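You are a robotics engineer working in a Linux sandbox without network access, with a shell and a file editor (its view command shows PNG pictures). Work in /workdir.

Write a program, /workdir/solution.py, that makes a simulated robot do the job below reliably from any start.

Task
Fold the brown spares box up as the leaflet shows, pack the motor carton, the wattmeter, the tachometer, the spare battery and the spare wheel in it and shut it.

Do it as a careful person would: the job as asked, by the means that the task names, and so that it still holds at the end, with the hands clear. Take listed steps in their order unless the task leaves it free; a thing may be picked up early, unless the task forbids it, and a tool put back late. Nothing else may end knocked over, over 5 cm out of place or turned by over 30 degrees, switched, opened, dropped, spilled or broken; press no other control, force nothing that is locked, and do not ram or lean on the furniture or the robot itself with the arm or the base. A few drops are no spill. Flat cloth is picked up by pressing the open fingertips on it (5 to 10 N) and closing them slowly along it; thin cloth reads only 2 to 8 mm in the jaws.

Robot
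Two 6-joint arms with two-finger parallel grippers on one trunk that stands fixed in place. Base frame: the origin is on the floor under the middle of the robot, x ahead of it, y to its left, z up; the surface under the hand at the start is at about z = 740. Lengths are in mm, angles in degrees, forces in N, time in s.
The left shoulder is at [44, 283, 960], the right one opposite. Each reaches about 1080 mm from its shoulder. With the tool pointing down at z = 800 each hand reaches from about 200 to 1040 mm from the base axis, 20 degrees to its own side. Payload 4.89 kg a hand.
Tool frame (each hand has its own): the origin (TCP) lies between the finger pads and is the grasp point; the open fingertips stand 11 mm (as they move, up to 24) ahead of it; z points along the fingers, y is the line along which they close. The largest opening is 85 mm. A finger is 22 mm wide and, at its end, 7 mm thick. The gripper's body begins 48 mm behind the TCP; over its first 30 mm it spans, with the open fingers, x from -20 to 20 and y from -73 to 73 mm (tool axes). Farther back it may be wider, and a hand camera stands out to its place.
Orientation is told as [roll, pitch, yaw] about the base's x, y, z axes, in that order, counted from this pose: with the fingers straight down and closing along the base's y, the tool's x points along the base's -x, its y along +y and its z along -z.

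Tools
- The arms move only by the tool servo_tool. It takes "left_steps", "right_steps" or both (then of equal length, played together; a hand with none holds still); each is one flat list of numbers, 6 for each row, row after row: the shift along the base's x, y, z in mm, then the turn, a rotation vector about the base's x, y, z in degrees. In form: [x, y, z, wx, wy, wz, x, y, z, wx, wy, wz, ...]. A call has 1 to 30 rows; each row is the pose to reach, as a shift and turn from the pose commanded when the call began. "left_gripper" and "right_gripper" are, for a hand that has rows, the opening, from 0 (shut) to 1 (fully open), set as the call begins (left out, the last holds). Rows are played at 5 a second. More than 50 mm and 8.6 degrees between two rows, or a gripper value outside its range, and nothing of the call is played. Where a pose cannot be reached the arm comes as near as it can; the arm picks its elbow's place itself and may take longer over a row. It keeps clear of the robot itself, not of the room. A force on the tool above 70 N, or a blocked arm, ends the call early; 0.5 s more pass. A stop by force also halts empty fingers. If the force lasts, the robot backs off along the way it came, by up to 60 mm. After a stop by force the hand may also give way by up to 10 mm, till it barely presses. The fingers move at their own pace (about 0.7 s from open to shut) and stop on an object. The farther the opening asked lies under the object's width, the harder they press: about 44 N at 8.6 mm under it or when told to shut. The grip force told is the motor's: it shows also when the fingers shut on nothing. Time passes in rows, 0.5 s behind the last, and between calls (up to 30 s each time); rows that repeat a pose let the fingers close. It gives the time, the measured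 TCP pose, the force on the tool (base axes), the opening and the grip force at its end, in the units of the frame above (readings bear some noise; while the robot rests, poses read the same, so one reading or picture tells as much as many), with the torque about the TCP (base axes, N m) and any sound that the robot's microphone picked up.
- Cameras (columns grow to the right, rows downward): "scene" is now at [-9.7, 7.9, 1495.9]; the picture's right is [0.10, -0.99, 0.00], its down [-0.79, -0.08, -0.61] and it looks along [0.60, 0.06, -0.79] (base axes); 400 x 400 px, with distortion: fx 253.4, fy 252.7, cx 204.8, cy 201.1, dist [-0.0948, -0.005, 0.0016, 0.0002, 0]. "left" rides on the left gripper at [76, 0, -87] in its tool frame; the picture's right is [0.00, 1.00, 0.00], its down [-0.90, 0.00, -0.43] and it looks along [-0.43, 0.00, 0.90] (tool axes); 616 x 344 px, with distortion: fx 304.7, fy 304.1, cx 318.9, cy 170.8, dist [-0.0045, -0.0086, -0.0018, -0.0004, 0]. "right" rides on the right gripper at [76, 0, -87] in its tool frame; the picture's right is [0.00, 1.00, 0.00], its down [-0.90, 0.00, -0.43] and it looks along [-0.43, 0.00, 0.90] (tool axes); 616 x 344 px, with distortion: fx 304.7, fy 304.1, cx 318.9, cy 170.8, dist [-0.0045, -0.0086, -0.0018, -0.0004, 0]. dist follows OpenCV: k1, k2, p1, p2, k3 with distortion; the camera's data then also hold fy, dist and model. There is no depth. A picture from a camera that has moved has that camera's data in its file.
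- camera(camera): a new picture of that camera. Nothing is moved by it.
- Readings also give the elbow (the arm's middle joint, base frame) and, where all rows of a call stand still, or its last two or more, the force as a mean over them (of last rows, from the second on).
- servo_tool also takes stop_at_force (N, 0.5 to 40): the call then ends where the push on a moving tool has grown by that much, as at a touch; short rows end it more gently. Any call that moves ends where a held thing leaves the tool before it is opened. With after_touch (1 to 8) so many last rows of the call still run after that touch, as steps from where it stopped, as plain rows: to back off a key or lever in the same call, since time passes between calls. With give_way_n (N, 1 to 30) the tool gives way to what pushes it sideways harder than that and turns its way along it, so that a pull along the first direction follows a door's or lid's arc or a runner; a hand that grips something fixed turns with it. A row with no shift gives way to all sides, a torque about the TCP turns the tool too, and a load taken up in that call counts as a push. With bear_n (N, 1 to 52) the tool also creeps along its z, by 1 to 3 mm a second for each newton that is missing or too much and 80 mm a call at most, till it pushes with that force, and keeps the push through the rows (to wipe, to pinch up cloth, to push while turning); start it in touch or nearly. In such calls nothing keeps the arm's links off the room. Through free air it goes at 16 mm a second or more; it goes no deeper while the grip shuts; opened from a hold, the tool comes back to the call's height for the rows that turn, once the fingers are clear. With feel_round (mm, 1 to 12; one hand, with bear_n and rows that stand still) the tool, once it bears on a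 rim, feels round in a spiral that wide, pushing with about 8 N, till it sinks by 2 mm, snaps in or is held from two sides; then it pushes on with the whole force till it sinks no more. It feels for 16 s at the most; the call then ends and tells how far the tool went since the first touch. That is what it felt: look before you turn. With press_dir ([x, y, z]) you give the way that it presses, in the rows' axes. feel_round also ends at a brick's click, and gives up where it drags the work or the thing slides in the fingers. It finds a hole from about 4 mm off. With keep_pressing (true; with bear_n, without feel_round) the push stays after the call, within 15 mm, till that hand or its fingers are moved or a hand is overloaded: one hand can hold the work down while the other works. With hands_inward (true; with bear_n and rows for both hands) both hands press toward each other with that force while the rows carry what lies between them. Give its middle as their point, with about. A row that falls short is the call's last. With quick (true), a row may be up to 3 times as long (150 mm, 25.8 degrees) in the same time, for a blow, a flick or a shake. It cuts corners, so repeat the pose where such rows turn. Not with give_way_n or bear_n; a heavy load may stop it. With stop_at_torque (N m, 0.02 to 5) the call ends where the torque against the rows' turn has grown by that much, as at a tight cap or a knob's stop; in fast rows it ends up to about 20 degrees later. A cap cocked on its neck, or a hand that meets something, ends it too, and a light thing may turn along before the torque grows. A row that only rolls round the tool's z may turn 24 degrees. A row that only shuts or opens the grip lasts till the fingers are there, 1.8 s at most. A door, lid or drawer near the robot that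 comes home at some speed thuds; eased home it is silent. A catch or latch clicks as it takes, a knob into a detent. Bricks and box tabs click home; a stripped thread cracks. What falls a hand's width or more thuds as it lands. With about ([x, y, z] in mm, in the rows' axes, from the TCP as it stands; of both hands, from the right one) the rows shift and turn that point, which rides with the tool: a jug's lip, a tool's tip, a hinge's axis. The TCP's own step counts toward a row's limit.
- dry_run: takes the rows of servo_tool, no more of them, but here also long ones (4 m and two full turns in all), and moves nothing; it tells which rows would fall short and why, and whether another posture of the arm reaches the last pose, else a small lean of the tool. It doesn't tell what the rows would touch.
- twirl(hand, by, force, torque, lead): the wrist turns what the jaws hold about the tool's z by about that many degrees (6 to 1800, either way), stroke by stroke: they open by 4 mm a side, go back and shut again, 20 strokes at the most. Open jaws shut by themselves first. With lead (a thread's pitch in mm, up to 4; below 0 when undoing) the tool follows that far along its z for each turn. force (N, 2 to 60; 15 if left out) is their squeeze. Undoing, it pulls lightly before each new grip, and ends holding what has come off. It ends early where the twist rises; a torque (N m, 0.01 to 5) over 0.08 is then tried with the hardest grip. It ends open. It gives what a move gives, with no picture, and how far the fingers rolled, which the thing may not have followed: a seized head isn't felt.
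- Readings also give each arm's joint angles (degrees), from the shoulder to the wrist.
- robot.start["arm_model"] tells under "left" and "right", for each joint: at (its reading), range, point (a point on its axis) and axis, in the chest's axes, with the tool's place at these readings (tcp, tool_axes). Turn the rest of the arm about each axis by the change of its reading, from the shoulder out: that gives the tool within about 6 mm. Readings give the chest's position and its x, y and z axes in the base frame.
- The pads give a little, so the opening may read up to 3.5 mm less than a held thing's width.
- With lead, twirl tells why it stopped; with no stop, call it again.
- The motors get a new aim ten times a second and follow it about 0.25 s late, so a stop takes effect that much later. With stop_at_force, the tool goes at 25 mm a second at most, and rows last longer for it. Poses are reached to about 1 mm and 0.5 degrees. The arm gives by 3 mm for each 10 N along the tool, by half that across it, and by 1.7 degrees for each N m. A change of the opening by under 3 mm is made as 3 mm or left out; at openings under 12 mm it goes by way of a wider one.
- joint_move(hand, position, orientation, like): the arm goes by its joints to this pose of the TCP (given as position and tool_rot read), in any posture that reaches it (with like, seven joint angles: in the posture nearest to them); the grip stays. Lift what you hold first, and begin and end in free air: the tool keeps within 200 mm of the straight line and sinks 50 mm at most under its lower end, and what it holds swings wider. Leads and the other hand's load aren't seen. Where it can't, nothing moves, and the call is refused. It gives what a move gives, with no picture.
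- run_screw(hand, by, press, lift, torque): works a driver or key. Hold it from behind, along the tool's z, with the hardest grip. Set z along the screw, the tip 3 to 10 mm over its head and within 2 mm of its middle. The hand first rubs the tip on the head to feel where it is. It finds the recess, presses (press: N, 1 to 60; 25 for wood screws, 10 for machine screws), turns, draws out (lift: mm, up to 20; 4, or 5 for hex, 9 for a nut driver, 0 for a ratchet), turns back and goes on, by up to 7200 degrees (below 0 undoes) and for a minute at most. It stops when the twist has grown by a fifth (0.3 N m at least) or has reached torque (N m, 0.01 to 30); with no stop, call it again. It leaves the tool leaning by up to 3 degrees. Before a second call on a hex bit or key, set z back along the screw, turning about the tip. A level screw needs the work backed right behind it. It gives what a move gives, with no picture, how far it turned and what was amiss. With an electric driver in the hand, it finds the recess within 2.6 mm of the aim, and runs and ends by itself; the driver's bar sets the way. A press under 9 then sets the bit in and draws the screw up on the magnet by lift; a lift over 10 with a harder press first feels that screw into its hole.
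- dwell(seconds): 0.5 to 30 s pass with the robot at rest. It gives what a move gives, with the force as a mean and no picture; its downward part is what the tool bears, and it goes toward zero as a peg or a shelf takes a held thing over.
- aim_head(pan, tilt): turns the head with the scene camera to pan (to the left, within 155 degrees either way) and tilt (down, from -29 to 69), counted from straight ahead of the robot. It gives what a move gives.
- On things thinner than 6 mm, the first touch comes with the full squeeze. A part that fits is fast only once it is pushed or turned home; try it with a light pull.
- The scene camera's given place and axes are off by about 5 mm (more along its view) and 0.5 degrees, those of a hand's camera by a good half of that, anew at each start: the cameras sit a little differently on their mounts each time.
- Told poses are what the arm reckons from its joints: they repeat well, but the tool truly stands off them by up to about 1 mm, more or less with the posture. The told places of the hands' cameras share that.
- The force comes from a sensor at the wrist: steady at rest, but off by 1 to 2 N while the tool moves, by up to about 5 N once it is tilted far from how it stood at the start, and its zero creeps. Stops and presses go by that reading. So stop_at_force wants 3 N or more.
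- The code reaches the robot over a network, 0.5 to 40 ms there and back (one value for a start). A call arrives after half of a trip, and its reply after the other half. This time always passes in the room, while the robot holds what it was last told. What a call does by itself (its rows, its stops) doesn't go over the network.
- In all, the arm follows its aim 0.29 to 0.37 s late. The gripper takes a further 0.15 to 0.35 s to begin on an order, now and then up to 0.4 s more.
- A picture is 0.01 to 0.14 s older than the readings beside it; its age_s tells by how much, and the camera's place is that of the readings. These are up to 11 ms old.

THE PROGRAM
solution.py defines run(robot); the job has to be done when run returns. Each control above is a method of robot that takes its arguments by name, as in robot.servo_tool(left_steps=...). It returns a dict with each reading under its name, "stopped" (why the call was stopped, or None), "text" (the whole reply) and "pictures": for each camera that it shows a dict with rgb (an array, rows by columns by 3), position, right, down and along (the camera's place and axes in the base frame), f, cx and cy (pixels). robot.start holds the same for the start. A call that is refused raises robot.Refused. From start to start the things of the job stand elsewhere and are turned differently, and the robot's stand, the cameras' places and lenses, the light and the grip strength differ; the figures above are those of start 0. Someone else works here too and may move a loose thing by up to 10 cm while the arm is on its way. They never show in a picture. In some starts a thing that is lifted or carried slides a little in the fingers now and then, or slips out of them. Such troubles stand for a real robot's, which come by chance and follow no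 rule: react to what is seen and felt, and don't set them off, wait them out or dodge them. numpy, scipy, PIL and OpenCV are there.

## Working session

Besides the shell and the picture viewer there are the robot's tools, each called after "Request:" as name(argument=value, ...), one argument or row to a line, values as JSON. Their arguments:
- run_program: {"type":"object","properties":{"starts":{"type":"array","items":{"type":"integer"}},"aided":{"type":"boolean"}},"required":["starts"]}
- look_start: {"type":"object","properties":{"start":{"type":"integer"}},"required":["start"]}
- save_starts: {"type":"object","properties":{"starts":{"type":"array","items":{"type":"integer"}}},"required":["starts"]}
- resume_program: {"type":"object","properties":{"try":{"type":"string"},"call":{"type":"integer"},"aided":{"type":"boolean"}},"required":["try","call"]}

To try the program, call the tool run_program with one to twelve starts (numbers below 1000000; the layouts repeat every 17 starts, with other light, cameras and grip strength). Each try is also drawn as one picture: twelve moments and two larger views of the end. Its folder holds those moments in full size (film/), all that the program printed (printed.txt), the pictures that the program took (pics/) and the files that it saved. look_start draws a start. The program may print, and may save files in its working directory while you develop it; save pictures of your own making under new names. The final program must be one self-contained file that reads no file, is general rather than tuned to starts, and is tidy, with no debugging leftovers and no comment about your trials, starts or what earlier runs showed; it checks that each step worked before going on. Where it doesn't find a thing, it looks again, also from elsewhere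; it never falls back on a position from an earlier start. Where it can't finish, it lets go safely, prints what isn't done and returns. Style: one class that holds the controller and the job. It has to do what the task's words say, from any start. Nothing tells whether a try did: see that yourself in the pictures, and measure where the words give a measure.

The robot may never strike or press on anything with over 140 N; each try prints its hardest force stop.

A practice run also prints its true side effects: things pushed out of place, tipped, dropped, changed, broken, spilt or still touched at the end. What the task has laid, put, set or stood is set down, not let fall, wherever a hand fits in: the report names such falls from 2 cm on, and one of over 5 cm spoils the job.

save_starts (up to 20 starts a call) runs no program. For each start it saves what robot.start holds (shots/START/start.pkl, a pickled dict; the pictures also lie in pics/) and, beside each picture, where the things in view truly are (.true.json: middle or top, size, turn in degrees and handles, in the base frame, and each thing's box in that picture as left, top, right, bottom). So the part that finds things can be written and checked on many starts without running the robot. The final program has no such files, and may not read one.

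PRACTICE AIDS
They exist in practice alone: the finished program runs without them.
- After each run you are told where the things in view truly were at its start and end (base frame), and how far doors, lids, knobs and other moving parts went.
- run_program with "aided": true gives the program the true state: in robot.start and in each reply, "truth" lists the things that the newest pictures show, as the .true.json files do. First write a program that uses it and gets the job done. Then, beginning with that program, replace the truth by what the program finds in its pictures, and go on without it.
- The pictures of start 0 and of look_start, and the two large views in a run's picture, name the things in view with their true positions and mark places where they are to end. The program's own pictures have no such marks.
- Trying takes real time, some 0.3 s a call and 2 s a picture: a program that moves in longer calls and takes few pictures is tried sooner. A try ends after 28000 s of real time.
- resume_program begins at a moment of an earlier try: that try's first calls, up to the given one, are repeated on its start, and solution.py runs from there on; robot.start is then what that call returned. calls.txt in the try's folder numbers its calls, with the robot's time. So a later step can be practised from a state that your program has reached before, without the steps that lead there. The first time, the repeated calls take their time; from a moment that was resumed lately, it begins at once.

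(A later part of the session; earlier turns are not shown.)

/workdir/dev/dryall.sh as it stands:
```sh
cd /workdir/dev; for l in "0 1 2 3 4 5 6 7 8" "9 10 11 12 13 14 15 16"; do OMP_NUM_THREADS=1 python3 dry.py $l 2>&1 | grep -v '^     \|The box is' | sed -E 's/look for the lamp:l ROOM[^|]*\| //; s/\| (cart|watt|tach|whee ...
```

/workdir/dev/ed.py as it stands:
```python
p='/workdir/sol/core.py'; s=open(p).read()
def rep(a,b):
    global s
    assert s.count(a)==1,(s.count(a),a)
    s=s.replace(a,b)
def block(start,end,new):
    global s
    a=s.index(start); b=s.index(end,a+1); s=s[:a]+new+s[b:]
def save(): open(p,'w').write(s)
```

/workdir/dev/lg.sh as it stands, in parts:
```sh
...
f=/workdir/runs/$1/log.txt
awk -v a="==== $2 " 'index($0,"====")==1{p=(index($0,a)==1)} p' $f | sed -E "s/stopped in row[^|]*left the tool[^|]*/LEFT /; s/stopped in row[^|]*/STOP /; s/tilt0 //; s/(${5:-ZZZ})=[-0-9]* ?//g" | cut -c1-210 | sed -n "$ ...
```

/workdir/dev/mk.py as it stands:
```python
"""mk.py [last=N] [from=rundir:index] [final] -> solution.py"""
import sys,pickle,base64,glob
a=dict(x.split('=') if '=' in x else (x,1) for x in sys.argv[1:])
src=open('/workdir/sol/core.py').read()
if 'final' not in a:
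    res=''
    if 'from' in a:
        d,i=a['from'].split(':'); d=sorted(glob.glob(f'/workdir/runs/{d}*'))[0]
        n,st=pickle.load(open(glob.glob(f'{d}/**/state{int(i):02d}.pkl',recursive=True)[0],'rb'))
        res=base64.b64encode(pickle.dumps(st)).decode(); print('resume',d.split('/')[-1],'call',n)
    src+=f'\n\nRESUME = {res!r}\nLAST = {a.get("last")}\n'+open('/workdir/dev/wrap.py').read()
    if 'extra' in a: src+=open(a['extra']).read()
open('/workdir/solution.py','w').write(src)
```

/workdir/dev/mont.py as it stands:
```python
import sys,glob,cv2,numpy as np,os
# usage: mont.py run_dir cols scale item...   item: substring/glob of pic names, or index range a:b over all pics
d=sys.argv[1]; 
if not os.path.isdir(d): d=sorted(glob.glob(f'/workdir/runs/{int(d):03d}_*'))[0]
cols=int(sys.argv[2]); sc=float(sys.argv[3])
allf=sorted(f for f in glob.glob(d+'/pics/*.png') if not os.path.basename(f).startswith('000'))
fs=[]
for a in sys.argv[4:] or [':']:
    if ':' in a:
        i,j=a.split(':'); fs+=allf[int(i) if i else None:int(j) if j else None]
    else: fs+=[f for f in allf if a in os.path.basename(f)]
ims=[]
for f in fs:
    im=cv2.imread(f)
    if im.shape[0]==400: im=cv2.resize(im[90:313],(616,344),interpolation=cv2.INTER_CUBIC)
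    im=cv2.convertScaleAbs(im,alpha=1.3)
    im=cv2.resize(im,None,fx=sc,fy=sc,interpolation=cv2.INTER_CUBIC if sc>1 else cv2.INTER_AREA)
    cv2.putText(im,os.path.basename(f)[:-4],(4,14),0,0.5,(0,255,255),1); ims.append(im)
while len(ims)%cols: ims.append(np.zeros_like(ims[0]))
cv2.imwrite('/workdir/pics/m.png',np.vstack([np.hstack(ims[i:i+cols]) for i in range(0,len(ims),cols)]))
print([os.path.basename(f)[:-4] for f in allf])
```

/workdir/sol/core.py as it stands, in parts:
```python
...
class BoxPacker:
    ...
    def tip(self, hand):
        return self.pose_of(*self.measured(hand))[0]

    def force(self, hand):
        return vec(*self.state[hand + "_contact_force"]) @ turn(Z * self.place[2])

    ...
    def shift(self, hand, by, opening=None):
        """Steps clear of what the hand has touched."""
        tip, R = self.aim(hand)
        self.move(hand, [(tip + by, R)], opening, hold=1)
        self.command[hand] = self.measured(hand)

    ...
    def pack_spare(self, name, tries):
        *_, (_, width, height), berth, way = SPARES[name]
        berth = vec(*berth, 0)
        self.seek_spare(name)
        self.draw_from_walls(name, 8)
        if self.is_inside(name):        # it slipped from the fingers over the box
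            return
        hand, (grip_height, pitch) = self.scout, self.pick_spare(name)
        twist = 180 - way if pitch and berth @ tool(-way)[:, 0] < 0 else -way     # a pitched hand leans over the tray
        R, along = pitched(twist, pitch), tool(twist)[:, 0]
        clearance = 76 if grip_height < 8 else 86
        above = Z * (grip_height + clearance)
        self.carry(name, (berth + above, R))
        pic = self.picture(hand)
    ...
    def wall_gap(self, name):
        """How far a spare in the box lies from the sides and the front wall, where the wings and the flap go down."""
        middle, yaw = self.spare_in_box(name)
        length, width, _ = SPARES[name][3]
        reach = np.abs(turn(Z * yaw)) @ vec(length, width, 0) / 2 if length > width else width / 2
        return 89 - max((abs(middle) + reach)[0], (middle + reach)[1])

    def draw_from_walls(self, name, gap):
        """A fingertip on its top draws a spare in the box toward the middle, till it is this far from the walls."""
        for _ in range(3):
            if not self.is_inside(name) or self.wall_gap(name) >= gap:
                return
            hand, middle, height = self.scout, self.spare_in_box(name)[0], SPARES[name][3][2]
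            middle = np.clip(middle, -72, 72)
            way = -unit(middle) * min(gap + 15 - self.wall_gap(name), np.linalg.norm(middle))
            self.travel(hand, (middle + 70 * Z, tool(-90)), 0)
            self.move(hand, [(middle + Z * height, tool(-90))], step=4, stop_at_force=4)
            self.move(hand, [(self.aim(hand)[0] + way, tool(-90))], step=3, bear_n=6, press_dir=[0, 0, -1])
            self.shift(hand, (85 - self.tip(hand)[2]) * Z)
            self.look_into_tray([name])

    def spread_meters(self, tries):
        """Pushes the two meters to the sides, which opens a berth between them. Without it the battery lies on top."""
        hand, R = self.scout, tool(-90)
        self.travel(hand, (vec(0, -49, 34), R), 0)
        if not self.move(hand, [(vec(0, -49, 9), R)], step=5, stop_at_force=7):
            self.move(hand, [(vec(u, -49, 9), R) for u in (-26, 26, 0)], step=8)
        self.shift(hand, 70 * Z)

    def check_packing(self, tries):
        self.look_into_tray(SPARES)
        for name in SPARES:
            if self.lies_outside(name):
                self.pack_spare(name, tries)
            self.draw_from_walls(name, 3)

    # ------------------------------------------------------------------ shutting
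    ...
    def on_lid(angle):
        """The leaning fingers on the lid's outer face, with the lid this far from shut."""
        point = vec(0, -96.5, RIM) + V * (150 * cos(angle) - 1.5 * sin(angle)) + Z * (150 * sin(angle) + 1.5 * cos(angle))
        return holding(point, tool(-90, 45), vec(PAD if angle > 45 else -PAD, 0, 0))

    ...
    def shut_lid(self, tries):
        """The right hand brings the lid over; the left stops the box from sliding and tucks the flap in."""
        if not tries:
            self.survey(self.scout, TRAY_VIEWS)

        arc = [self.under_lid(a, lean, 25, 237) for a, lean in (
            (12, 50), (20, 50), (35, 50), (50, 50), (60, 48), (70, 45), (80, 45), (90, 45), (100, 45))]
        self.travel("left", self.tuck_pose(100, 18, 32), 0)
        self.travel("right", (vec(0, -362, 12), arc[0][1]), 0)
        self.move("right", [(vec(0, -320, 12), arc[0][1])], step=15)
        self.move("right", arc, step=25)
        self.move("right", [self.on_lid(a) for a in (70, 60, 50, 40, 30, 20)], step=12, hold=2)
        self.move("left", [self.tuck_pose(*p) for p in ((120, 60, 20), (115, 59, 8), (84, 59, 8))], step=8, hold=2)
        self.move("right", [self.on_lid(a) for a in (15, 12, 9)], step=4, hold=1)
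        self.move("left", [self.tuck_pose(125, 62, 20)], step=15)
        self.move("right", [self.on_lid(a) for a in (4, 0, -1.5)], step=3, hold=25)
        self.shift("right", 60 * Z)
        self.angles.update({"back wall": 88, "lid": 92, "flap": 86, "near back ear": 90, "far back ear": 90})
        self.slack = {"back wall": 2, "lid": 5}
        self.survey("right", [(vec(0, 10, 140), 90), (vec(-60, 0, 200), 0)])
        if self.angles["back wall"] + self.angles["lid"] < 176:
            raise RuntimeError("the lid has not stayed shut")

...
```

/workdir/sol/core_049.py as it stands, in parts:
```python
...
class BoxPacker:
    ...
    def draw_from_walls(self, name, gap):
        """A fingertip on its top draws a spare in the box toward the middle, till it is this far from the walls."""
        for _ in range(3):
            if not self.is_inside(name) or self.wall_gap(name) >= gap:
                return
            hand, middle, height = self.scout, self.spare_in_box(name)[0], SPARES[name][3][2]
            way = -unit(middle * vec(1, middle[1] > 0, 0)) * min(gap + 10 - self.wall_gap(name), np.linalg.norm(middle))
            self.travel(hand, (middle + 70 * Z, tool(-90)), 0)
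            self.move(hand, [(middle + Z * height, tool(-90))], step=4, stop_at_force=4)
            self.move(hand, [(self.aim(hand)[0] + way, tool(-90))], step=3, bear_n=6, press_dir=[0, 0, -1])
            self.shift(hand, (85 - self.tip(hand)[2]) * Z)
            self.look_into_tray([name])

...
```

Request:
resume_program(
  try="050_start1",
  call=271,
  aided=true,
)

```text
start 1: the program ran to its end; ended at 903 s after 141 calls; force stops 0; side effects: motor carton was let fall 3 cm into its place; wattmeter was let fall 3 cm into its place; spare battery was let fall 3 cm into its place; spare wheel was let fall 3 cm into its place; picture: runs/053_start1/film.png
truly, at the start (base frame, mm): brown spares box middle [640.0, -114.0, 756.0], turned 179.0 degrees; motor carton middle [733.0, 239.0, 766.0], turned -91.0 degrees; brown spares box inside top [640.0, -115.0, 758.0], turned 179.0 degrees; wattmeter middle [643.0, 240.0, 765.0], turned -91.0 degrees; tachometer middle [553.0, 240.0, 765.0], turned -91.0 degrees; spare battery middle [736.0, 128.0, 766.0], turned -178.0 degrees; spare wheel middle [562.0, 142.0, 763.0], turned -91.0 degrees; brown spares box right side middle [522.0, -113.0, 756.0], turned to 0.0 degrees (shut 90.0, open 0.0); brown spares box right back ear middle [521.0, -235.0, 756.0], turned to 0.0 degrees (shut 90.0, open 0.0); packing board middle [635.0, -155.0, 747.0], turned -91.0 degrees; brown spares box back wall middle [639.0, -237.0, 756.0], turned to -0.0 degrees (shut 90.0, open 0.0); brown spares box right front ear middle [523.0, 10.0, 756.0], turned to -0.0 degrees (shut 90.0, open 0.0); brown spares box front wall middle [641.0, 10.0, 756.0], turned to -0.0 degrees (shut 90.0, open 0.0);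 brown spares box right lid wing middle [530.0, -358.0, 756.0], turned to 0.0 degrees (shut 90.0, open 0.0); brown spares box wall top middle [641.0, 39.0, 756.0], turned to -0.0 degrees (shut 90.0, open 0.0); brown spares box left side middle [758.0, -115.0, 756.0], turned to 0.0 degrees (shut 90.0, open 0.0)
truly, at the end (base frame, mm): brown spares box middle [665.0, -121.0, 756.0], turned -180.0 degrees; motor carton middle [711.0, -158.0, 769.0], turned 1.0 degrees; brown spares box inside top [665.0, -123.0, 758.0], turned -180.0 degrees; wattmeter middle [680.0, -75.0, 768.0], turned -83.0 degrees; tachometer middle [607.0, -173.0, 768.0], turned 90.0 degrees; spare battery middle [649.0, -137.0, 777.0], turned 108.0 degrees; spare wheel middle [605.0, -79.0, 766.0], turned 65.0 degrees; brown spares box wall top middle [664.0, -28.0, 810.0], turned to 85.0 degrees (shut 90.0, open 0.0); brown spares box lid flap middle [664.0, -37.0, 802.0], turned to 90.3 degrees (shut 90.0, open 0.0); brown spares box lid middle [665.0, -129.0, 817.0], turned to 88.2 degrees (shut 90.0, open 0.0); brown spares box front wall middle [664.0, -25.0, 783.0], turned to 89.5 degrees (shut 90.0, open 0.0); brown spares box inner wall middle [664.0, -32.0, 784.0], turned to 94.2 degrees (shut 90.0, open 0.0); brown spares box left lid wing middle [750.0, -123.0, 796.0], turned to 94.2 degrees (shut 90.0, open 0.0); brown spares box right lid wing middle [579.0, -125.0, 796.0], turned to 94.0 degrees (shut 90.0, open 0.0); brown spares box left side middle [757.0, -121.0, 783.0], turned to 89.0 degrees (shut 90.0, open 0.0); brown spares box right side middle [573.0, -122.0, 783.0], turned to 89.0 degrees (shut 90.0, open 0.0)
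truly, parts that move: brown spares box right side turns from 90 (shut) to 0 (open) degrees: 0 at the start, 0 to 89 on the way, 89 at the end; brown spares box right back ear turns from 90 (shut) to 0 (open) degrees: 0 at the start, 0 to 84.5 on the way, 84.4 at the end; brown spares box back wall turns from 90 (shut) to 0 (open) degrees: -0 at the start, -0 to 36.1 on the way, 35.1 at the end; brown spares box right front ear turns from 90 (shut) to 0 (open) degrees: -0 at the start, -0 to 89.6 on the way, 89.6 at the end; brown spares box front wall turns from 90 (shut) to 0 (open) degrees: -0 at the start, -0 to 89.5 on the way, 89.5 at the end; brown spares box right lid wing turns from 90 (shut) to 0 (open) degrees: 0 at the start, 0 to 94.1 on the way, 94 at the end; brown spares box wall top turns from 90 (shut) to 0 (open) degrees: -0 at the start, -0 to 85.4 on the way, 85 at the end; brown spares box left side turns from 90 (shut) to 0 (open) degrees: 0 at the start, 0 to 89 on the way, 89 at the end
Trying to pack the motor carton: dropped on purpose.
Trying to pack the wattmeter: dropped on purpose.
Trying to pack the spare battery: dropped on purpose.
Trying to pack the spare wheel: dropped on purpose.
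The box is folded, packed and shut.
t=903
```

```bash
cd /workdir; grep -v "PIC\|GRASP\|pick_spare\|hover_over\|lift_clear\|picture_from" runs/053_start1/log.txt | sed -E 's/(LBE|RBE|LLW|RLW|LS|RS|LFE|RFE|FW|IW|WT|NBE|FBE|NW|LF)=[-0-9]* ?//g; s/tilt0 //; s/stopped in row[^|]*/STOP /' | cut -c1-190 | head -110; python3 dev/mont.py runs/053_start1 2 1 -4: >/dev/null
```

```text
==== 19 pack the motor carton (call 1)
    SPARES cart[ 70.1 358.4]e[ 0.2 -3.6 -0.4] watt[-19.3 359.5]e[ 0.8 -2.2  0.6]
  8 635.7 carry          L tip[ 57.9 -58.4  80.2] F[-0.3 -0.7 -1.1] o46.4 | err[-0.2 -3.9  0.1] BW=36 L=3 
  9 636.6 pack_spare     L tip[ 58.2 -58.3  63.9] F[-0.1 -0.4 -0.6] o46.4 | err[-0.2 -3.9  0.1] BW=36 L=3 
 10 638.6 pack_spare     L tip[ 58.2 -58.3  63.8] F[ 0.2 -0.5 -0.2] o72.0 | err[-0.2 -3.9  0.1] BW=36 L=3 
 11 639.9 pack_spare     L tip[ 57.6 -57.9 114.2] F[-0.5 -1.5 -1. ] o71.6 | err[-0.2 -3.9  0.1] BW=36 L=3 
    TRUE motor carton [ 57.2 -62.3  34. ] 18.855712295357115 51
!!!! RuntimeError('dropped on purpose')
    SPARES batt[ 75.5 247.9]e[ 1.  -4.2  0.1] whee[-98.7 260.6]e[  1.   -2.8 -89.3]
    SPARES cart[ 64.9 -80.2]e[  7.5 -18.  -50. ]
 18 652.8 draw_from_wall L tip[ 64.4 -71.7  70.8] F[ 0.2 -0.6 -0.8] o0.0 | err[-0.2 -3.9  0.1] BW=36 L=3 
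 19 654.1 draw_from_wall L tip[ 65.4 -71.7  64.5] F[-0.4  0.5  0.8] o0.0 STOP | err[-0.2 -3.9  0.1] BW=36 L=3 
 20 657.4 draw_from_wall L tip[ 40.5 -44.8  34.3] F[-0.5 -0.4 -1.5] o0.0 | err[-0.2 -3.9  0.1] BW=36 
 21 658.6 draw_from_wall L tip[ 40.3 -44.5  84.4] F[-0.2 -0.1 -1.5] o0.0 | err[-0.2 -3.9  0.1] BW=36 L=3 
    FIT [ 658.8 -122.6   -0.9] (145, 0) BW=35 L=5 F=70 | err[-0.2 -3.6  0.1] L=3 
    SPARES cart[ 58.5 -68.5]e[ 0.2 -6.   0.1]
 24 665.3 draw_from_wall L tip[ 58.6 -68.3  70.3] F[ 0.  -1.6 -0.4] o0.0 | err[-0.2 -3.6  0.1] BW=36 L=3 
 25 668.5 draw_from_wall L tip[ 58.2 -68.2  26.6] F[ 0.2 -0.4  0. ] o0.0 STOP | err[-0.2 -3.6  0.1] BW=36 L=3 
 26 670.7 draw_from_wall L tip[ 45.2 -52.3  26.4] F[ 3.2 -4.6  8.1] o0.0 | err[-0.2 -3.6  0.1] BW=36 L=3 
 27 672.0 draw_from_wall L tip[ 43.9 -51.   80.7] F[-0.2 -0.6 -0.3] o0.0 | err[-0.2 -3.6  0.1] BW=36 L=3 
    FIT [ 658.6 -122.8   -0.9] (117, 0) BW=36 L=4 F=70 | err[-0.4 -3.8  0.1] L=3 
    SPARES cart[ 45.2 -51.4]e[ 1.  -5.   0.4]
==== 20 pack the wattmeter (call 29)
    SPARES watt[-19.4 359. ]e[ 0.8 -2.6 -0.1] tach[-109.2  357.9]e[ 1.  -3.3  0.1] whee[-95.3 258.6]e[  4.4  -4.7 -24.4]
 36 688.6 carry          L tip[19.8 77.5 80.2] F[ 0.2  0.  -1.1] o42.0 | err[-0.4 -3.8  0.1] L=3 
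 37 689.4 pack_spare     L tip[20.2 78.7 65.8] F[-0.2 -0.2 -0.9] o42.0 | err[-0.4 -3.8  0.1] L=3 
 38 691.5 pack_spare     L tip[20.2 78.7 65.8] F[-0.3 -0.3 -0.4] o67.3 | err[-0.4 -3.8  0.1] L=3 
 39 692.7 pack_spare     L tip[ 20.   78.5 115.5] F[-0.8 -0.5 -1.2] o67.3 | err[-0.4 -3.8  0.1] L=3 
    TRUE wattmeter [20.3 73.2 42. ] -90.09618247484455 59
!!!! RuntimeError('dropped on purpose')
    SPARES cart[ 46.7 -54.1]e[ 2.5 -7.6 89.7] watt[30.  31.3]e[  9.1 -42.1  89.8] batt[ 75.2 247.8]e[ 0.7 -4.2 -0.1] whee[-98.  260.1]e[ 1.7 -3.2 -6.7]
==== 21 pack the tachometer (call 42)
    SPARES tach[-109.5  358.3]e[ 0.8 -2.9  0.1] whee[-98.6 260.2]e[ 1.1 -3.1 -0.2]
 50 713.5 carry          L tip[-34.4 -48.9  81.3] F[-0.6 -0.3 -1.2] o42.0 | err[-0.4 -3.8  0.1] BW=36 L=3 
    FIT [ 656.8 -122.6   -1. ] (17, 12) BW=37 L=4 F=70 | err[-2.2 -3.6  0. ] BW=36 L=3 
    FIT [ 658.7 -122.    -0.9] (110, 0) BW=37 L=4 F=70 | err[-0.3 -3.   0.1] L=3 
 56 727.6 carry          L tip[-34.8 -48.8  81.6] F[ 0.3  0.4 -0.7] o42.0 | err[-0.3 -3.   0.1] BW=36 L=3 
 57 730.6 lower          L tip[-35.3 -49.1  22.5] F[ 0.4 -0.4 -1.1] o42.0 | err[-0.3 -3.   0.1] BW=36 
 58 732.7 lower          L tip[-35.2 -49.3   9.1] F[ 0.5 -0.9  0.2] o42.0 STOP | err[-0.3 -3.   0.1] BW=36 
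 59 734.3 let_go         L tip[-35.2 -49.3   9.1] F[ 0.2 -1.2 -0.4] o49.2 | err[-0.3 -3.   0.1] BW=36 
 60 735.6 let_go         L tip[-35.  -48.9  84.7] F[-0.1 -0.5 -1.1] o49.2 | err[-0.3 -3.   0.1] BW=36 L=3 
    FIT [ 658.7 -122.5   -1. ] (143, 0) BW=36 L=4 F=70 | err[-0.3 -3.5  0. ] L=3 
    SPARES cart[ 45.4 -51.5]e[ 1.2 -4.7  0.3] watt[25.1 70.6]e[  5.   -2.3 -83.4] tach[-35.1 -52.6]e[-0.3 -4.5 -0.8]
==== 22 spread the meters (call 63)
 64 746.9 spread_meters  L tip[ -0.2 -48.3  34.1] F[ 0.2  0.4 -0.5] o0.0 | err[-0.3 -3.5  0. ] BW=36 
 65 748.8 spread_meters  L tip[ -0.2 -49.2   8.8] F[ 0.5 -0.2 -0.1] o0.0 | err[-0.3 -3.5  0. ] BW=36 
 66 752.5 spread_meters  L tip[  0.3 -49.7   8.9] F[-0.1 -0.5 -0.2] o0.0 | err[-5.3 -1.5 -1. ] BW=35 
 67 753.7 spread_meters  L tip[  0.3 -50.1  79.1] F[ 0.6 -0.3 -1.1] o0.0 | err[-5.3 -1.5 -1. ] BW=35 L=3 
==== 23 pack the spare battery (call 67)
    SPARES batt[ 71.1 252. ]e[-2.9  0.3  0.5]
 74 769.1 carry          L tip[-45.2 -29.8  80. ] F[ 0.3 -0.1 -2.7] o34.0 | err[-5.3 -1.5 -1. ] BW=35 L=3 
 75 769.9 pack_spare     L tip[-45.3 -29.8  64. ] F[-0.7 -1.4 -1.3] o34.0 | err[-5.3 -1.5 -1. ] BW=35 L=3 
 76 772.0 pack_spare     L tip[-45.2 -29.9  63.7] F[-0.3 -1.1  0. ] o59.3 | err[-5.3 -1.5 -1. ] BW=35 L=3 
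 77 773.2 pack_spare     L tip[-45.4 -29.7 113.2] F[-0.3 -0.1 -0.5] o59.3 | err[-5.3 -1.5 -1. ] BW=35 L=3 
    TRUE spare battery [-42.2 -30.2  35. ] 122.9627092548806 0
!!!! RuntimeError('dropped on purpose')
    SPARES cart[ 68.5 -53.8]e[  1.3  -8.4 -87.5] whee[-99.5 259.8]e[ 0.6 -3.  -4.6]
    SPARES cart[ 67. -51.]e[-0.2 -5.6 -0.9] watt[ 9.3 38.5]e[-0.3 -5.1 -0.1] batt[-45.8 -48.9]e[ -3.9 -18.6   0.5]
 83 783.2 draw_from_wall L tip[-45.8 -48.8  70. ] F[ 0.7  0.  -0.4] o0.0 | err[-5.3 -1.5 -1. ] BW=35 L=3 
 84 785.4 draw_from_wall L tip[-45.7 -48.6  46.4] F[-0.4 -0.2  1.3] o0.0 STOP | err[-5.3 -1.5 -1. ] BW=35 L=3 
 85 787.5 draw_from_wall L tip[-33.6 -37.1  46.4] F[-1.5 -2.1  7.5] o0.0 | err[-5.3 -1.5 -1. ] BW=35 
 86 788.5 draw_from_wall L tip[-32.7 -35.2  81.8] F[-0.3 -0.1 -1.5] o0.0 | err[-5.3 -1.5 -1. ] BW=35 L=3 
    FIT [ 664.4 -124.2    0.4] (129, 0) BW=35 L=4 F=70 | err[ 0.4 -3.2  0.4] L=3 
    SPARES cart[ 60.4 -50.1]e[ 0.1 -5.  -0.9] watt[15.6 43.6]e[ 0.8 -6.5 -0.8] tach[-57.1 -51.4]e[-0.3 -4.   0.1] batt[-14.6 -23.8]e[  1.  -11.1   0.3]
==== 24 pack the spare wheel (call 88)
    SPARES whee[-98.  265.2]e[  1.7  -1.7 -12.2]
 95 804.4 carry          L tip[-30.2  93.2  79.4] F[-0.  -0.3 -0.8] o51.7 | err[ 0.4 -3.2  0.4] L=3 
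 96 805.2 pack_spare     L tip[-29.8  93.4  66.2] F[ 0.3  0.1 -0.9] o51.7 | err[ 0.4 -3.2  0.4] L=3 
 97 807.3 pack_spare     L tip[-29.8  93.4  66.1] F[ 0.   0.1 -0.8] o77.1 | err[ 0.4 -3.2  0.4] L=3 
 98 808.5 pack_spare     L tip[-30.1  93.4 116. ] F[-0.3 -0.4 -1.6] o77.1 | err[ 0.4 -3.2  0.4] L=3 
    TRUE spare wheel [-26.8  94.4  65. ] -124.35638873450371 5
!!!! RuntimeError('dropped on purpose')
    SPARES cart[ 61.3 -54.1]e[  1.1  -8.9 -89.6] tach[-56.1 -55.3]e[ 0.7 -7.9  1. ] batt[ -8.2 -38.2]e[  7.5 -25.4  -1.5] whee[-26.7  39.2]e[  0.4 -55.2  34.6]
==== 25 check the packing (call 101)
    FIT [ 664.2 -124.     0.3] (116, 0) BW=35 L=3 F=70 | err[ 0.2 -3.   0.3] L=3 
    SPARES cart[ 60.3 -51.2]e[-0.1 -5.9  0.6] watt[15.8 43.4]e[ 0.8 -6.5 -0.6] tach[-57.  -52.1]e[-0.4 -4.4 -0.2] batt[-14.5 -23.8]e[  0.9 -10.9   0.1] whee[-33.9  78.3]e[ -7.1 -15.9  33. ]
104 817.1 draw_from_wall L tip[ 60.1 -51.3  69.7] F[ 0.4 -0.4 -0.6] o0.0 | err[ 0.2 -3.   0.3] BW=35 L=3 
105 820.3 draw_from_wall L tip[ 61.  -51.4  26.6] F[ 0.5 -0.7  0. ] o0.0 STOP | err[ 0.2 -3.   0.3] BW=35 L=3 
106 822.4 draw_from_wall L tip[ 46.7 -39.3  26.5] F[ 3.1 -3.6  4.9] o0.0 | err[ 0.2 -3.   0.3] BW=35 
107 823.7 draw_from_wall L tip[ 46.1 -38.6  81.3] F[ 0.3 -0.6 -1.2] o0.0 | err[ 0.2 -3.   0.3] BW=35 L=3 
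    FIT [ 664.1 -124.2    0.3] (119, 0) BW=35 L=3 F=70 | err[ 0.1 -3.2  0.3] L=3 
    SPARES cart[ 47.  -38.9]e[ 0.3 -5.8  1.6] watt[15.6 43.5]e[ 0.5 -6.6 -0.3] tach[-57.5 -52. ]e[-0.1 -4.5 -1.3] batt[-15.2 -23.1]e[  1.  -11.4  -1.8] whee[-34.   78.5]e[ -7.3 -15.9  32.8]
110 828.9 draw_from_wall L tip[-33.4  71.4  71.1] F[-0.4 -3.2  2.8] o0.0 | err[ 0.1 -3.2  0.3] L=3 
111 830.0 draw_from_wall L tip[-33.4  71.3  71. ] F[ 0.2 -1.5  1.1] o0.0 STOP | err[ 0.1 -3.2  0.3] L=3 
112 833.0 draw_from_wall L tip[-19.3  42.3  43.1] F[-0.9 -0.2 -0.2] o0.0 | err[ 0.1 -3.2  0.3] L=3 
113 834.3 draw_from_wall L tip[-19.2  42.2  85. ] F[-0.1  0.  -1.4] o0.0 | err[ 0.1 -3.2  0.3] L=3 
    FIT [ 664.3 -124.3    0.3] (110, 0) BW=35 L=2 F=70 | err[ 0.3 -3.3  0.3] L=3 
    SPARES cart[ 47. -39.]e[ 0.5 -6.   0.2] watt[15.7 43.8]e[ 0.7 -6.4 -0.7] tach[-57.6 -51.5]e[-0.  -4.1  0.1] batt[-15.4 -23.2]e[  1.1 -11.5  -1.7]
    FIT [ 664.1 -123.7    0.4] (142, 0) BW=36 L=4 F=70 | err[ 0.1 -2.7  0.4] L=3 
    SPARES cart[ 47.3 -38.5]e[ 0.7 -4.9  0.7] watt[15.3 46.7]e[ 0.  -2.9 -0.1] tach[-57.1 -51.3]e[ 0.4 -3.5 -1.6] batt[-15.2 -19.7]e[ 1.  -7.5 -0. ]
    FIT [ 663.1 -119.5    0.6] (202, 0) BW=35 L=4 F=70 | err[-0.9  1.5  0.6] L=3 
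    SPARES cart[ 48.3 -38.3]e[ 0.8 -0.4 -0.3] watt[10.4 20.3]e[ -5.6 -25.1  46.8] tach[-56.2 -51.1]e[ 0.5  0.8 -0.2] batt[-13.2 -16.5]e[ 2.1 -0.2 -0.1] whee[-63.3  70.7]e[ 0.1 -4.4  9.1]
120 848.4 draw_from_wall L tip[-63.7  70.8  69.5] F[-0.  -1.2 -0.5] o0.0 | err[-0.9  1.5  0.6] L=3 
121 850.2 draw_from_wall L tip[-63.3  70.8  53.6] F[-0.1 -0.3  0.8] o0.0 STOP | err[-0.9  1.5  0.6] L=3 
122 852.7 draw_from_wall L tip[-46.2  50.9  51.4] F[ 0.9 -0.5  3.9] o0.0 | err[-0.9  1.5  0.6] L=3 
123 853.7 draw_from_wall L tip[-45.9  51.2  82.3] F[ 0.5 -0.1 -0.5] o0.0 | err[-0.9  1.5  0.6] L=3 
    FIT [ 664.4 -124.3    0.4] (121, 0) BW=35 L=3 F=70 | err[ 0.4 -3.3  0.4] L=3 
    SPARES cart[ 46.9 -38.9]e[ 0.6 -5.8  0.4] watt[15.8 43.1]e[ 0.9 -7.  -0.6] tach[-57.7 -51.5]e[ 0.1 -4.2 -0.7] batt[-15.1 -23.2]e[  1.4 -11.5  -1.5] whee[-59.3  43.3]e[ 0.8 -2.4 21.7]
==== 26 shut the lid (call 125)
    FIT [ 664.2 -124.     0.3] (123, 0) BW=35 L=3 F=70 | err[ 0.2 -3.   0.3] L=3 
128 861.6 shut_lid       L tip[  0.2 109.6  12.1] F[-1.  -0.8 -0.9] o0.0 | err[ 0.2 -3.   0.3] L=3 
129 865.0 shut_lid       R tip[   0.6 -361.7   12.3] F[-2.3 -0.1  0.3] o0.0 | err[ 0.2 -3.   0.3] L=3 
130 866.3 shut_lid       R tip[  -0.1 -319.9   11.5] F[-2.2 -0.3 -0.3] o0.0 | err[ 0.2 -3.   0.3] L=3 
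131 870.8 shut_lid       R tip[ -0.1 -41.9 204.4] F[-2.4 -2.3 -0.2] o0.0 | err[ 0.2 -3.   0.3] L=21 
132 875.2 shut_lid       R tip[ -0.1  51.5 115.2] F[-2.2 -0.4  0.5] o0.0 | err[ 0.2 -2.   0.3] L=69 
133 878.9 shut_lid       L tip[ 0.5 95.2 57.2] F[ 0.1  1.6 -1. ] o0.0 | err[ 0.2 -2.   0.3] L=69 
134 881.3 shut_lid       R tip[ 0.3 58.7 88.4] F[-2.9 -2.1  1.8] o0.0 | err[ 0.2 -2.   0.3] L=80 
135 882.6 shut_lid       L tip[  0.1 135.5  58.5] F[-0.2 -1.1 -0.4] o0.0 | err[ 0.2 -2.   0.3] L=81 
137 891.1 shut_lid       R tip[ 0.7 60.8 73.8] F[-8.3 -2.  32.1] o0.0 | err[-0.8 -3.   0.3] L=87 
138 892.4 shut_lid       R tip[ -0.3  61.8 120.3] F[-2.8 -0.1 -0.5] o0.0 | err[-0.8 -3.   0.3] L=88 
```

View /workdir/pics/m.png

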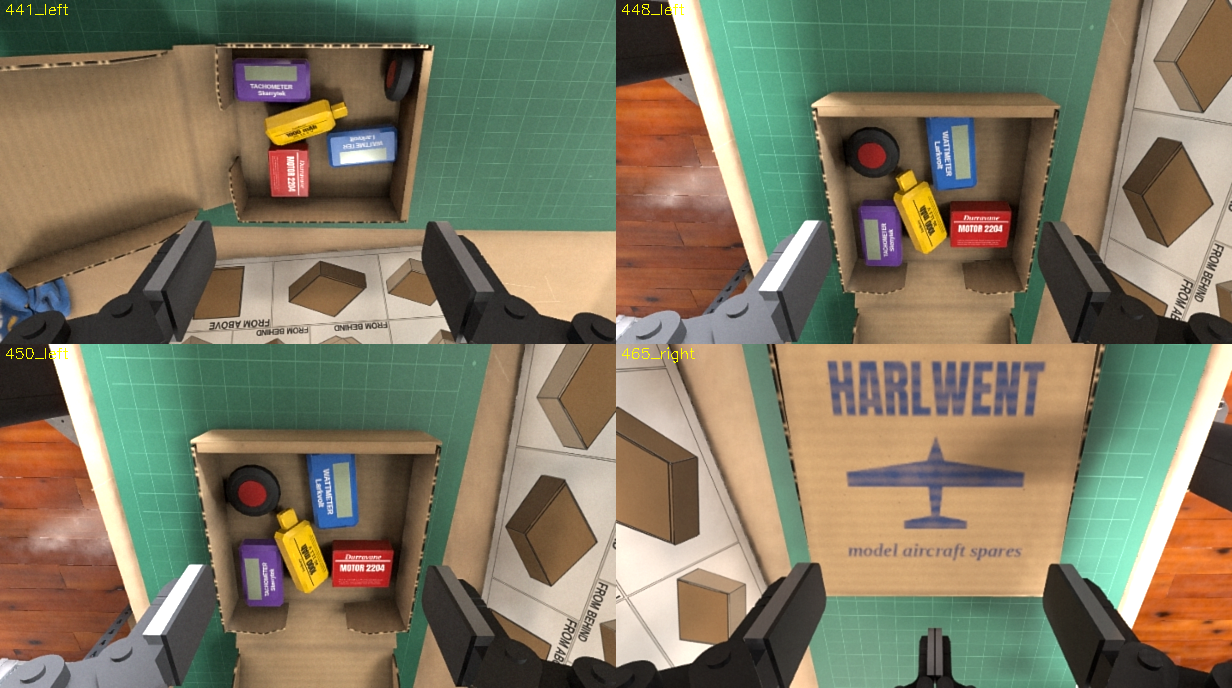

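```bash
cd /workdir; for r in runs/049_* runs/050_* runs/051* runs/053*; do grep "shut_lid" $r/log.txt | tail -2 | head -1 | sed -E 's/\| .*//' | cut -c25-100 | tr '\n' ' '; grep FIT $r/log.txt | tail -1 | sed -E 's/\| .*//' | cut -c30-; done; for r in runs/049_* runs/050_* runs/051*; do awk '/check the packing/{p=1} p&&/SPARES/{print; exit}' $r/log.txt | sed -E 's/e\[[^]]*\]//g'; done
```

```text
 R tip[ 0.5 61.  61.2] F[ 2.4 -0.2  3. ] o0.0  65, 0) BW=88 L=92 
 R tip[ 0.2 61.  60.5] F[-1.8  1.6  2.2] o0.0  78, 0) BW=88 L=92 
] (102, 0) NFE=83 NBE=-13 NS=84 FFE=82 FBE=-2 FS=50 
 R tip[ 0.1 61.2 60.1] F[ 1.7 -5.5 -0.1] o0.0  73, 0) BW=88 L=92 
 R tip[ 0.3 61.7 60.8] F[ 0.7 -0.4  0.3] o0.0  77, 0) BW=88 L=92 
 R tip[ 0.3 61.2 60.3] F[-0.7 -0.1  1.4] o0.0  ] (76, 0) BW=88 L=92 
 R tip[-0.2 61.  60.7] F[-1.9  0.1  0.2] o0.0  ] (82, 0) BW=88 L=92 
 R tip[ 0.4 61.4 59.7] F[ 0.7 -1.4 -0.6] o0.0  ] (80, 0) BW=88 L=92 
 R tip[ 0.2 60.8 60.7] F[-1.2 -0.9  2.2] o0.0  ] (75, 0) BW=88 L=92 
 R tip[-0.  61.3 60.6] F[-0.7  1.4 -1.1] o0.0  ] (75, 0) BW=88 L=92 
] (199, 0) NBE=83 FBE=82 BW=1 L=-1 NW=93 FW=100 
 R tip[ 0.  61.  60.1] F[-1.4 -1.   0.8] o0.0  ] (74, 0) BW=88 L=92 
  R tip[ 0.2 61.  61. ] F[ 2.3 -0.   2.1] o0.0  ] (49, 0) BW=88 L=92 
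 R tip[ 0.7 60.8 73.8] F[-8.3 -2.  32.1] o0.0  ] (83, 0) BW=88 L=92 
    SPARES cart[-48.7  29.3] watt[ 57.5 -49.9] tach[-57.5 -49.8] batt[ -0.6 -47.9] whe
    SPARES cart[-49.8  32.1] watt[ 57.8 -50.9] tach[-57.7 -51. ] batt[ -3.8 -53.9] whe
    SPARES cart[-48.8  32.8] watt[ 56.2 -51.7] tach[-59.1 -48.5] batt[  1.4 -37.7] whe
    SPARES cart[-48.3  30.2] watt[ 56.6 -49.8] tach[-59.4 -49.9] batt[ 12.6 -46.4] whe
    SPARES cart[-47.9  29.4] watt[ 54.7 -51.4] tach[-59.7 -48.9] batt[ -2.6 -38.6] whe
    SPARES cart[-47.2  28.6] watt[ 58.3 -53. ] tach[-57.9 -53.1] batt[  1.3 -48.1] whe
    SPARES cart[-48.6  28.8] watt[ 60.3 -52.8] tach[-55.7 -50.7] batt[  0.8 -44.8] whe
    SPARES cart[-45.7  32.1] watt[ 58.8 -45.7] tach[-59.2 -49.8] batt[ -0.2 -44.3] whe
    SPARES cart[-46.9  31.6] watt[ 57.3 -49.1] tach[-57.5 -46.4] batt[  0.2 -45. ] whe
    SPARES cart[-48.8  35.4] watt[ 60.3 -50.4] tach[-56.4 -49.9] batt[  2.  -43.2] whe
    SPARES cart[-48.   33.2] watt[ 56.4 -47.4] tach[-57.7 -49.3] batt[ -0.7 -45.2] whe
```

```bash
cd /workdir; python3 - <<'E'
exec(open('/workdir/dev/ed.py').read())
rep('''        """How far a spare in the box lies from the sides and the front wall, where the wings and the flap go down."""''','''        """How far a spare in the box lies from where the wings and the flap go down."""''')
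rep("return 89 - max(","return 82 - max(")
rep("""        self.draw_from_walls(name, 8)
""","""        self.draw_from_walls(name)
""")
rep("""            self.draw_from_walls(name, 3)
""","""            self.draw_from_walls(name)
""")
rep('''    def draw_from_walls(self, name, gap):
        """A fingertip on its top draws a spare in the box toward the middle, till it is this far from the walls."""
''','''    def draw_from_walls(self, name):
        """A fingertip on its top draws a spare in the box toward the middle, till it is clear of the walls."""
        gap = 7 if name in self.tumbled else -1
''')
rep("min(gap + 15 - self.wall_gap(name)","min(gap + 10 - self.wall_gap(name)")
rep("for u in (-26, 26, 0)]","for u in (-24.5, 24.5, 0)]")
rep("""        self.shift("right", 60 * Z)
        self.angles.update({"back wall": 88""","""        blocked = self.force("right")[2] > 12 or self.tip("right")[2] > self.on_lid(1)[0][2]
        self.shift("right", 60 * Z)
        if blocked:
            raise RuntimeError("something keeps the lid from going down")
        self.angles.update({"back wall": 88""")
save()
E
python3 - <<'E'
import sys; sys.path.insert(0,'/workdir/sol')
from core import *
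for a in (-1.5,0,1,2): print(a,BoxPacker.on_lid(a)[0])
E
```

```text
-1.5 [-2.44249065e-15  6.12660388e+01  6.03511183e+01]
0 [-2.44249065e-15  6.12781746e+01  6.42781746e+01]
1 [-2.44249065e-15  6.12291503e+01  6.68958071e+01]
2 [-2.44249065e-15  6.11344494e+01  6.95121853e+01]
```

```bash
cd /workdir; python3 - <<'E'
exec(open('/workdir/dev/ed.py').read())
rep("""self.force("right")[2] > 12 or self.tip("right")[2] > self.on_lid(1)[0][2]""","""self.force("right")[2] > 12""")
save()
E
bash dev/dryall.sh | cut -c1-150 | grep -v "^[0-9]* | | \(stay\|to[^|]*\) | \(stay | \)\?way-\?1 \(| to[^|]*\|| stay \)\?$"; cp sol/core.py sol/core_054.py; python3 dev/mk.py
```

```text
0 | | stay | way1 | pack the spare battery:l ROOM -7 ball 17 [237. 245. 260.] | shut the lid: something keeps the lid from going down
1 | | stay | way1 | shut the lid: something keeps the lid from going down
2 | | to[-55. -59.]+0 | stay | way-1 | to[-55.  46.]+0 | shut the lid: something keeps the lid from going down
3 | | stay | way-1 | to[-19.  61.]+0 | shut the lid: something keeps the lid from going down
4 | | to[-31.  16.]+0 | way1 | to[-55.  31.]+0 | shut the lid: something keeps the lid from going down
5 | | to[-7. 16.]+0 | stay | way1 | to[-7. 76.]+0 | shut the lid: something keeps the lid from going down
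6 | | to[-55.  16.]+0 | stay | way1 | to[-55.  76.]+0 | shut the lid: something keeps the lid from going down
7 | | to[-55. -14.]+0 | stay | way-1 | to[-55.  61.]+0 | shut the lid: something keeps the lid from going down
8 | | stay | way1 | shut the lid: something keeps the lid from going down
9 | | to[-55. -29.]+0 | way-1 | to[-55.  16.]+0 | shut the lid: something keeps the lid from going down
10 | | to[ 5. 31.]+0 | way1 | stay | shut the lid: something keeps the lid from going down
11 | | to[-55. -59.]+0 | stay | way-1 | to[-55.  61.]+0 | shut the lid: something keeps the lid from going down
12 | | to[-19.   1.]+0 | way-1 | to[-19.  31.]+0 | shut the lid: something keeps the lid from going down
13 | | to[-55. -59.]+0 | stay | way-1 | to[-55.  61.]+0 | shut the lid: something keeps the lid from going down
14 | | stay | way1 | shut the lid: something keeps the lid from going down
15 | | to[-19. -14.]+0 | way-1 | to[-31.  31.]+0 | shut the lid: something keeps the lid from going down
16 | | to[-115.  181.]+27 | aside[ 111. -401.] | aside[   1. -401.] | aside[ -99. -401.] | way-1 | to[-115.  211.]+27 | shut the lid: something keeps 
```

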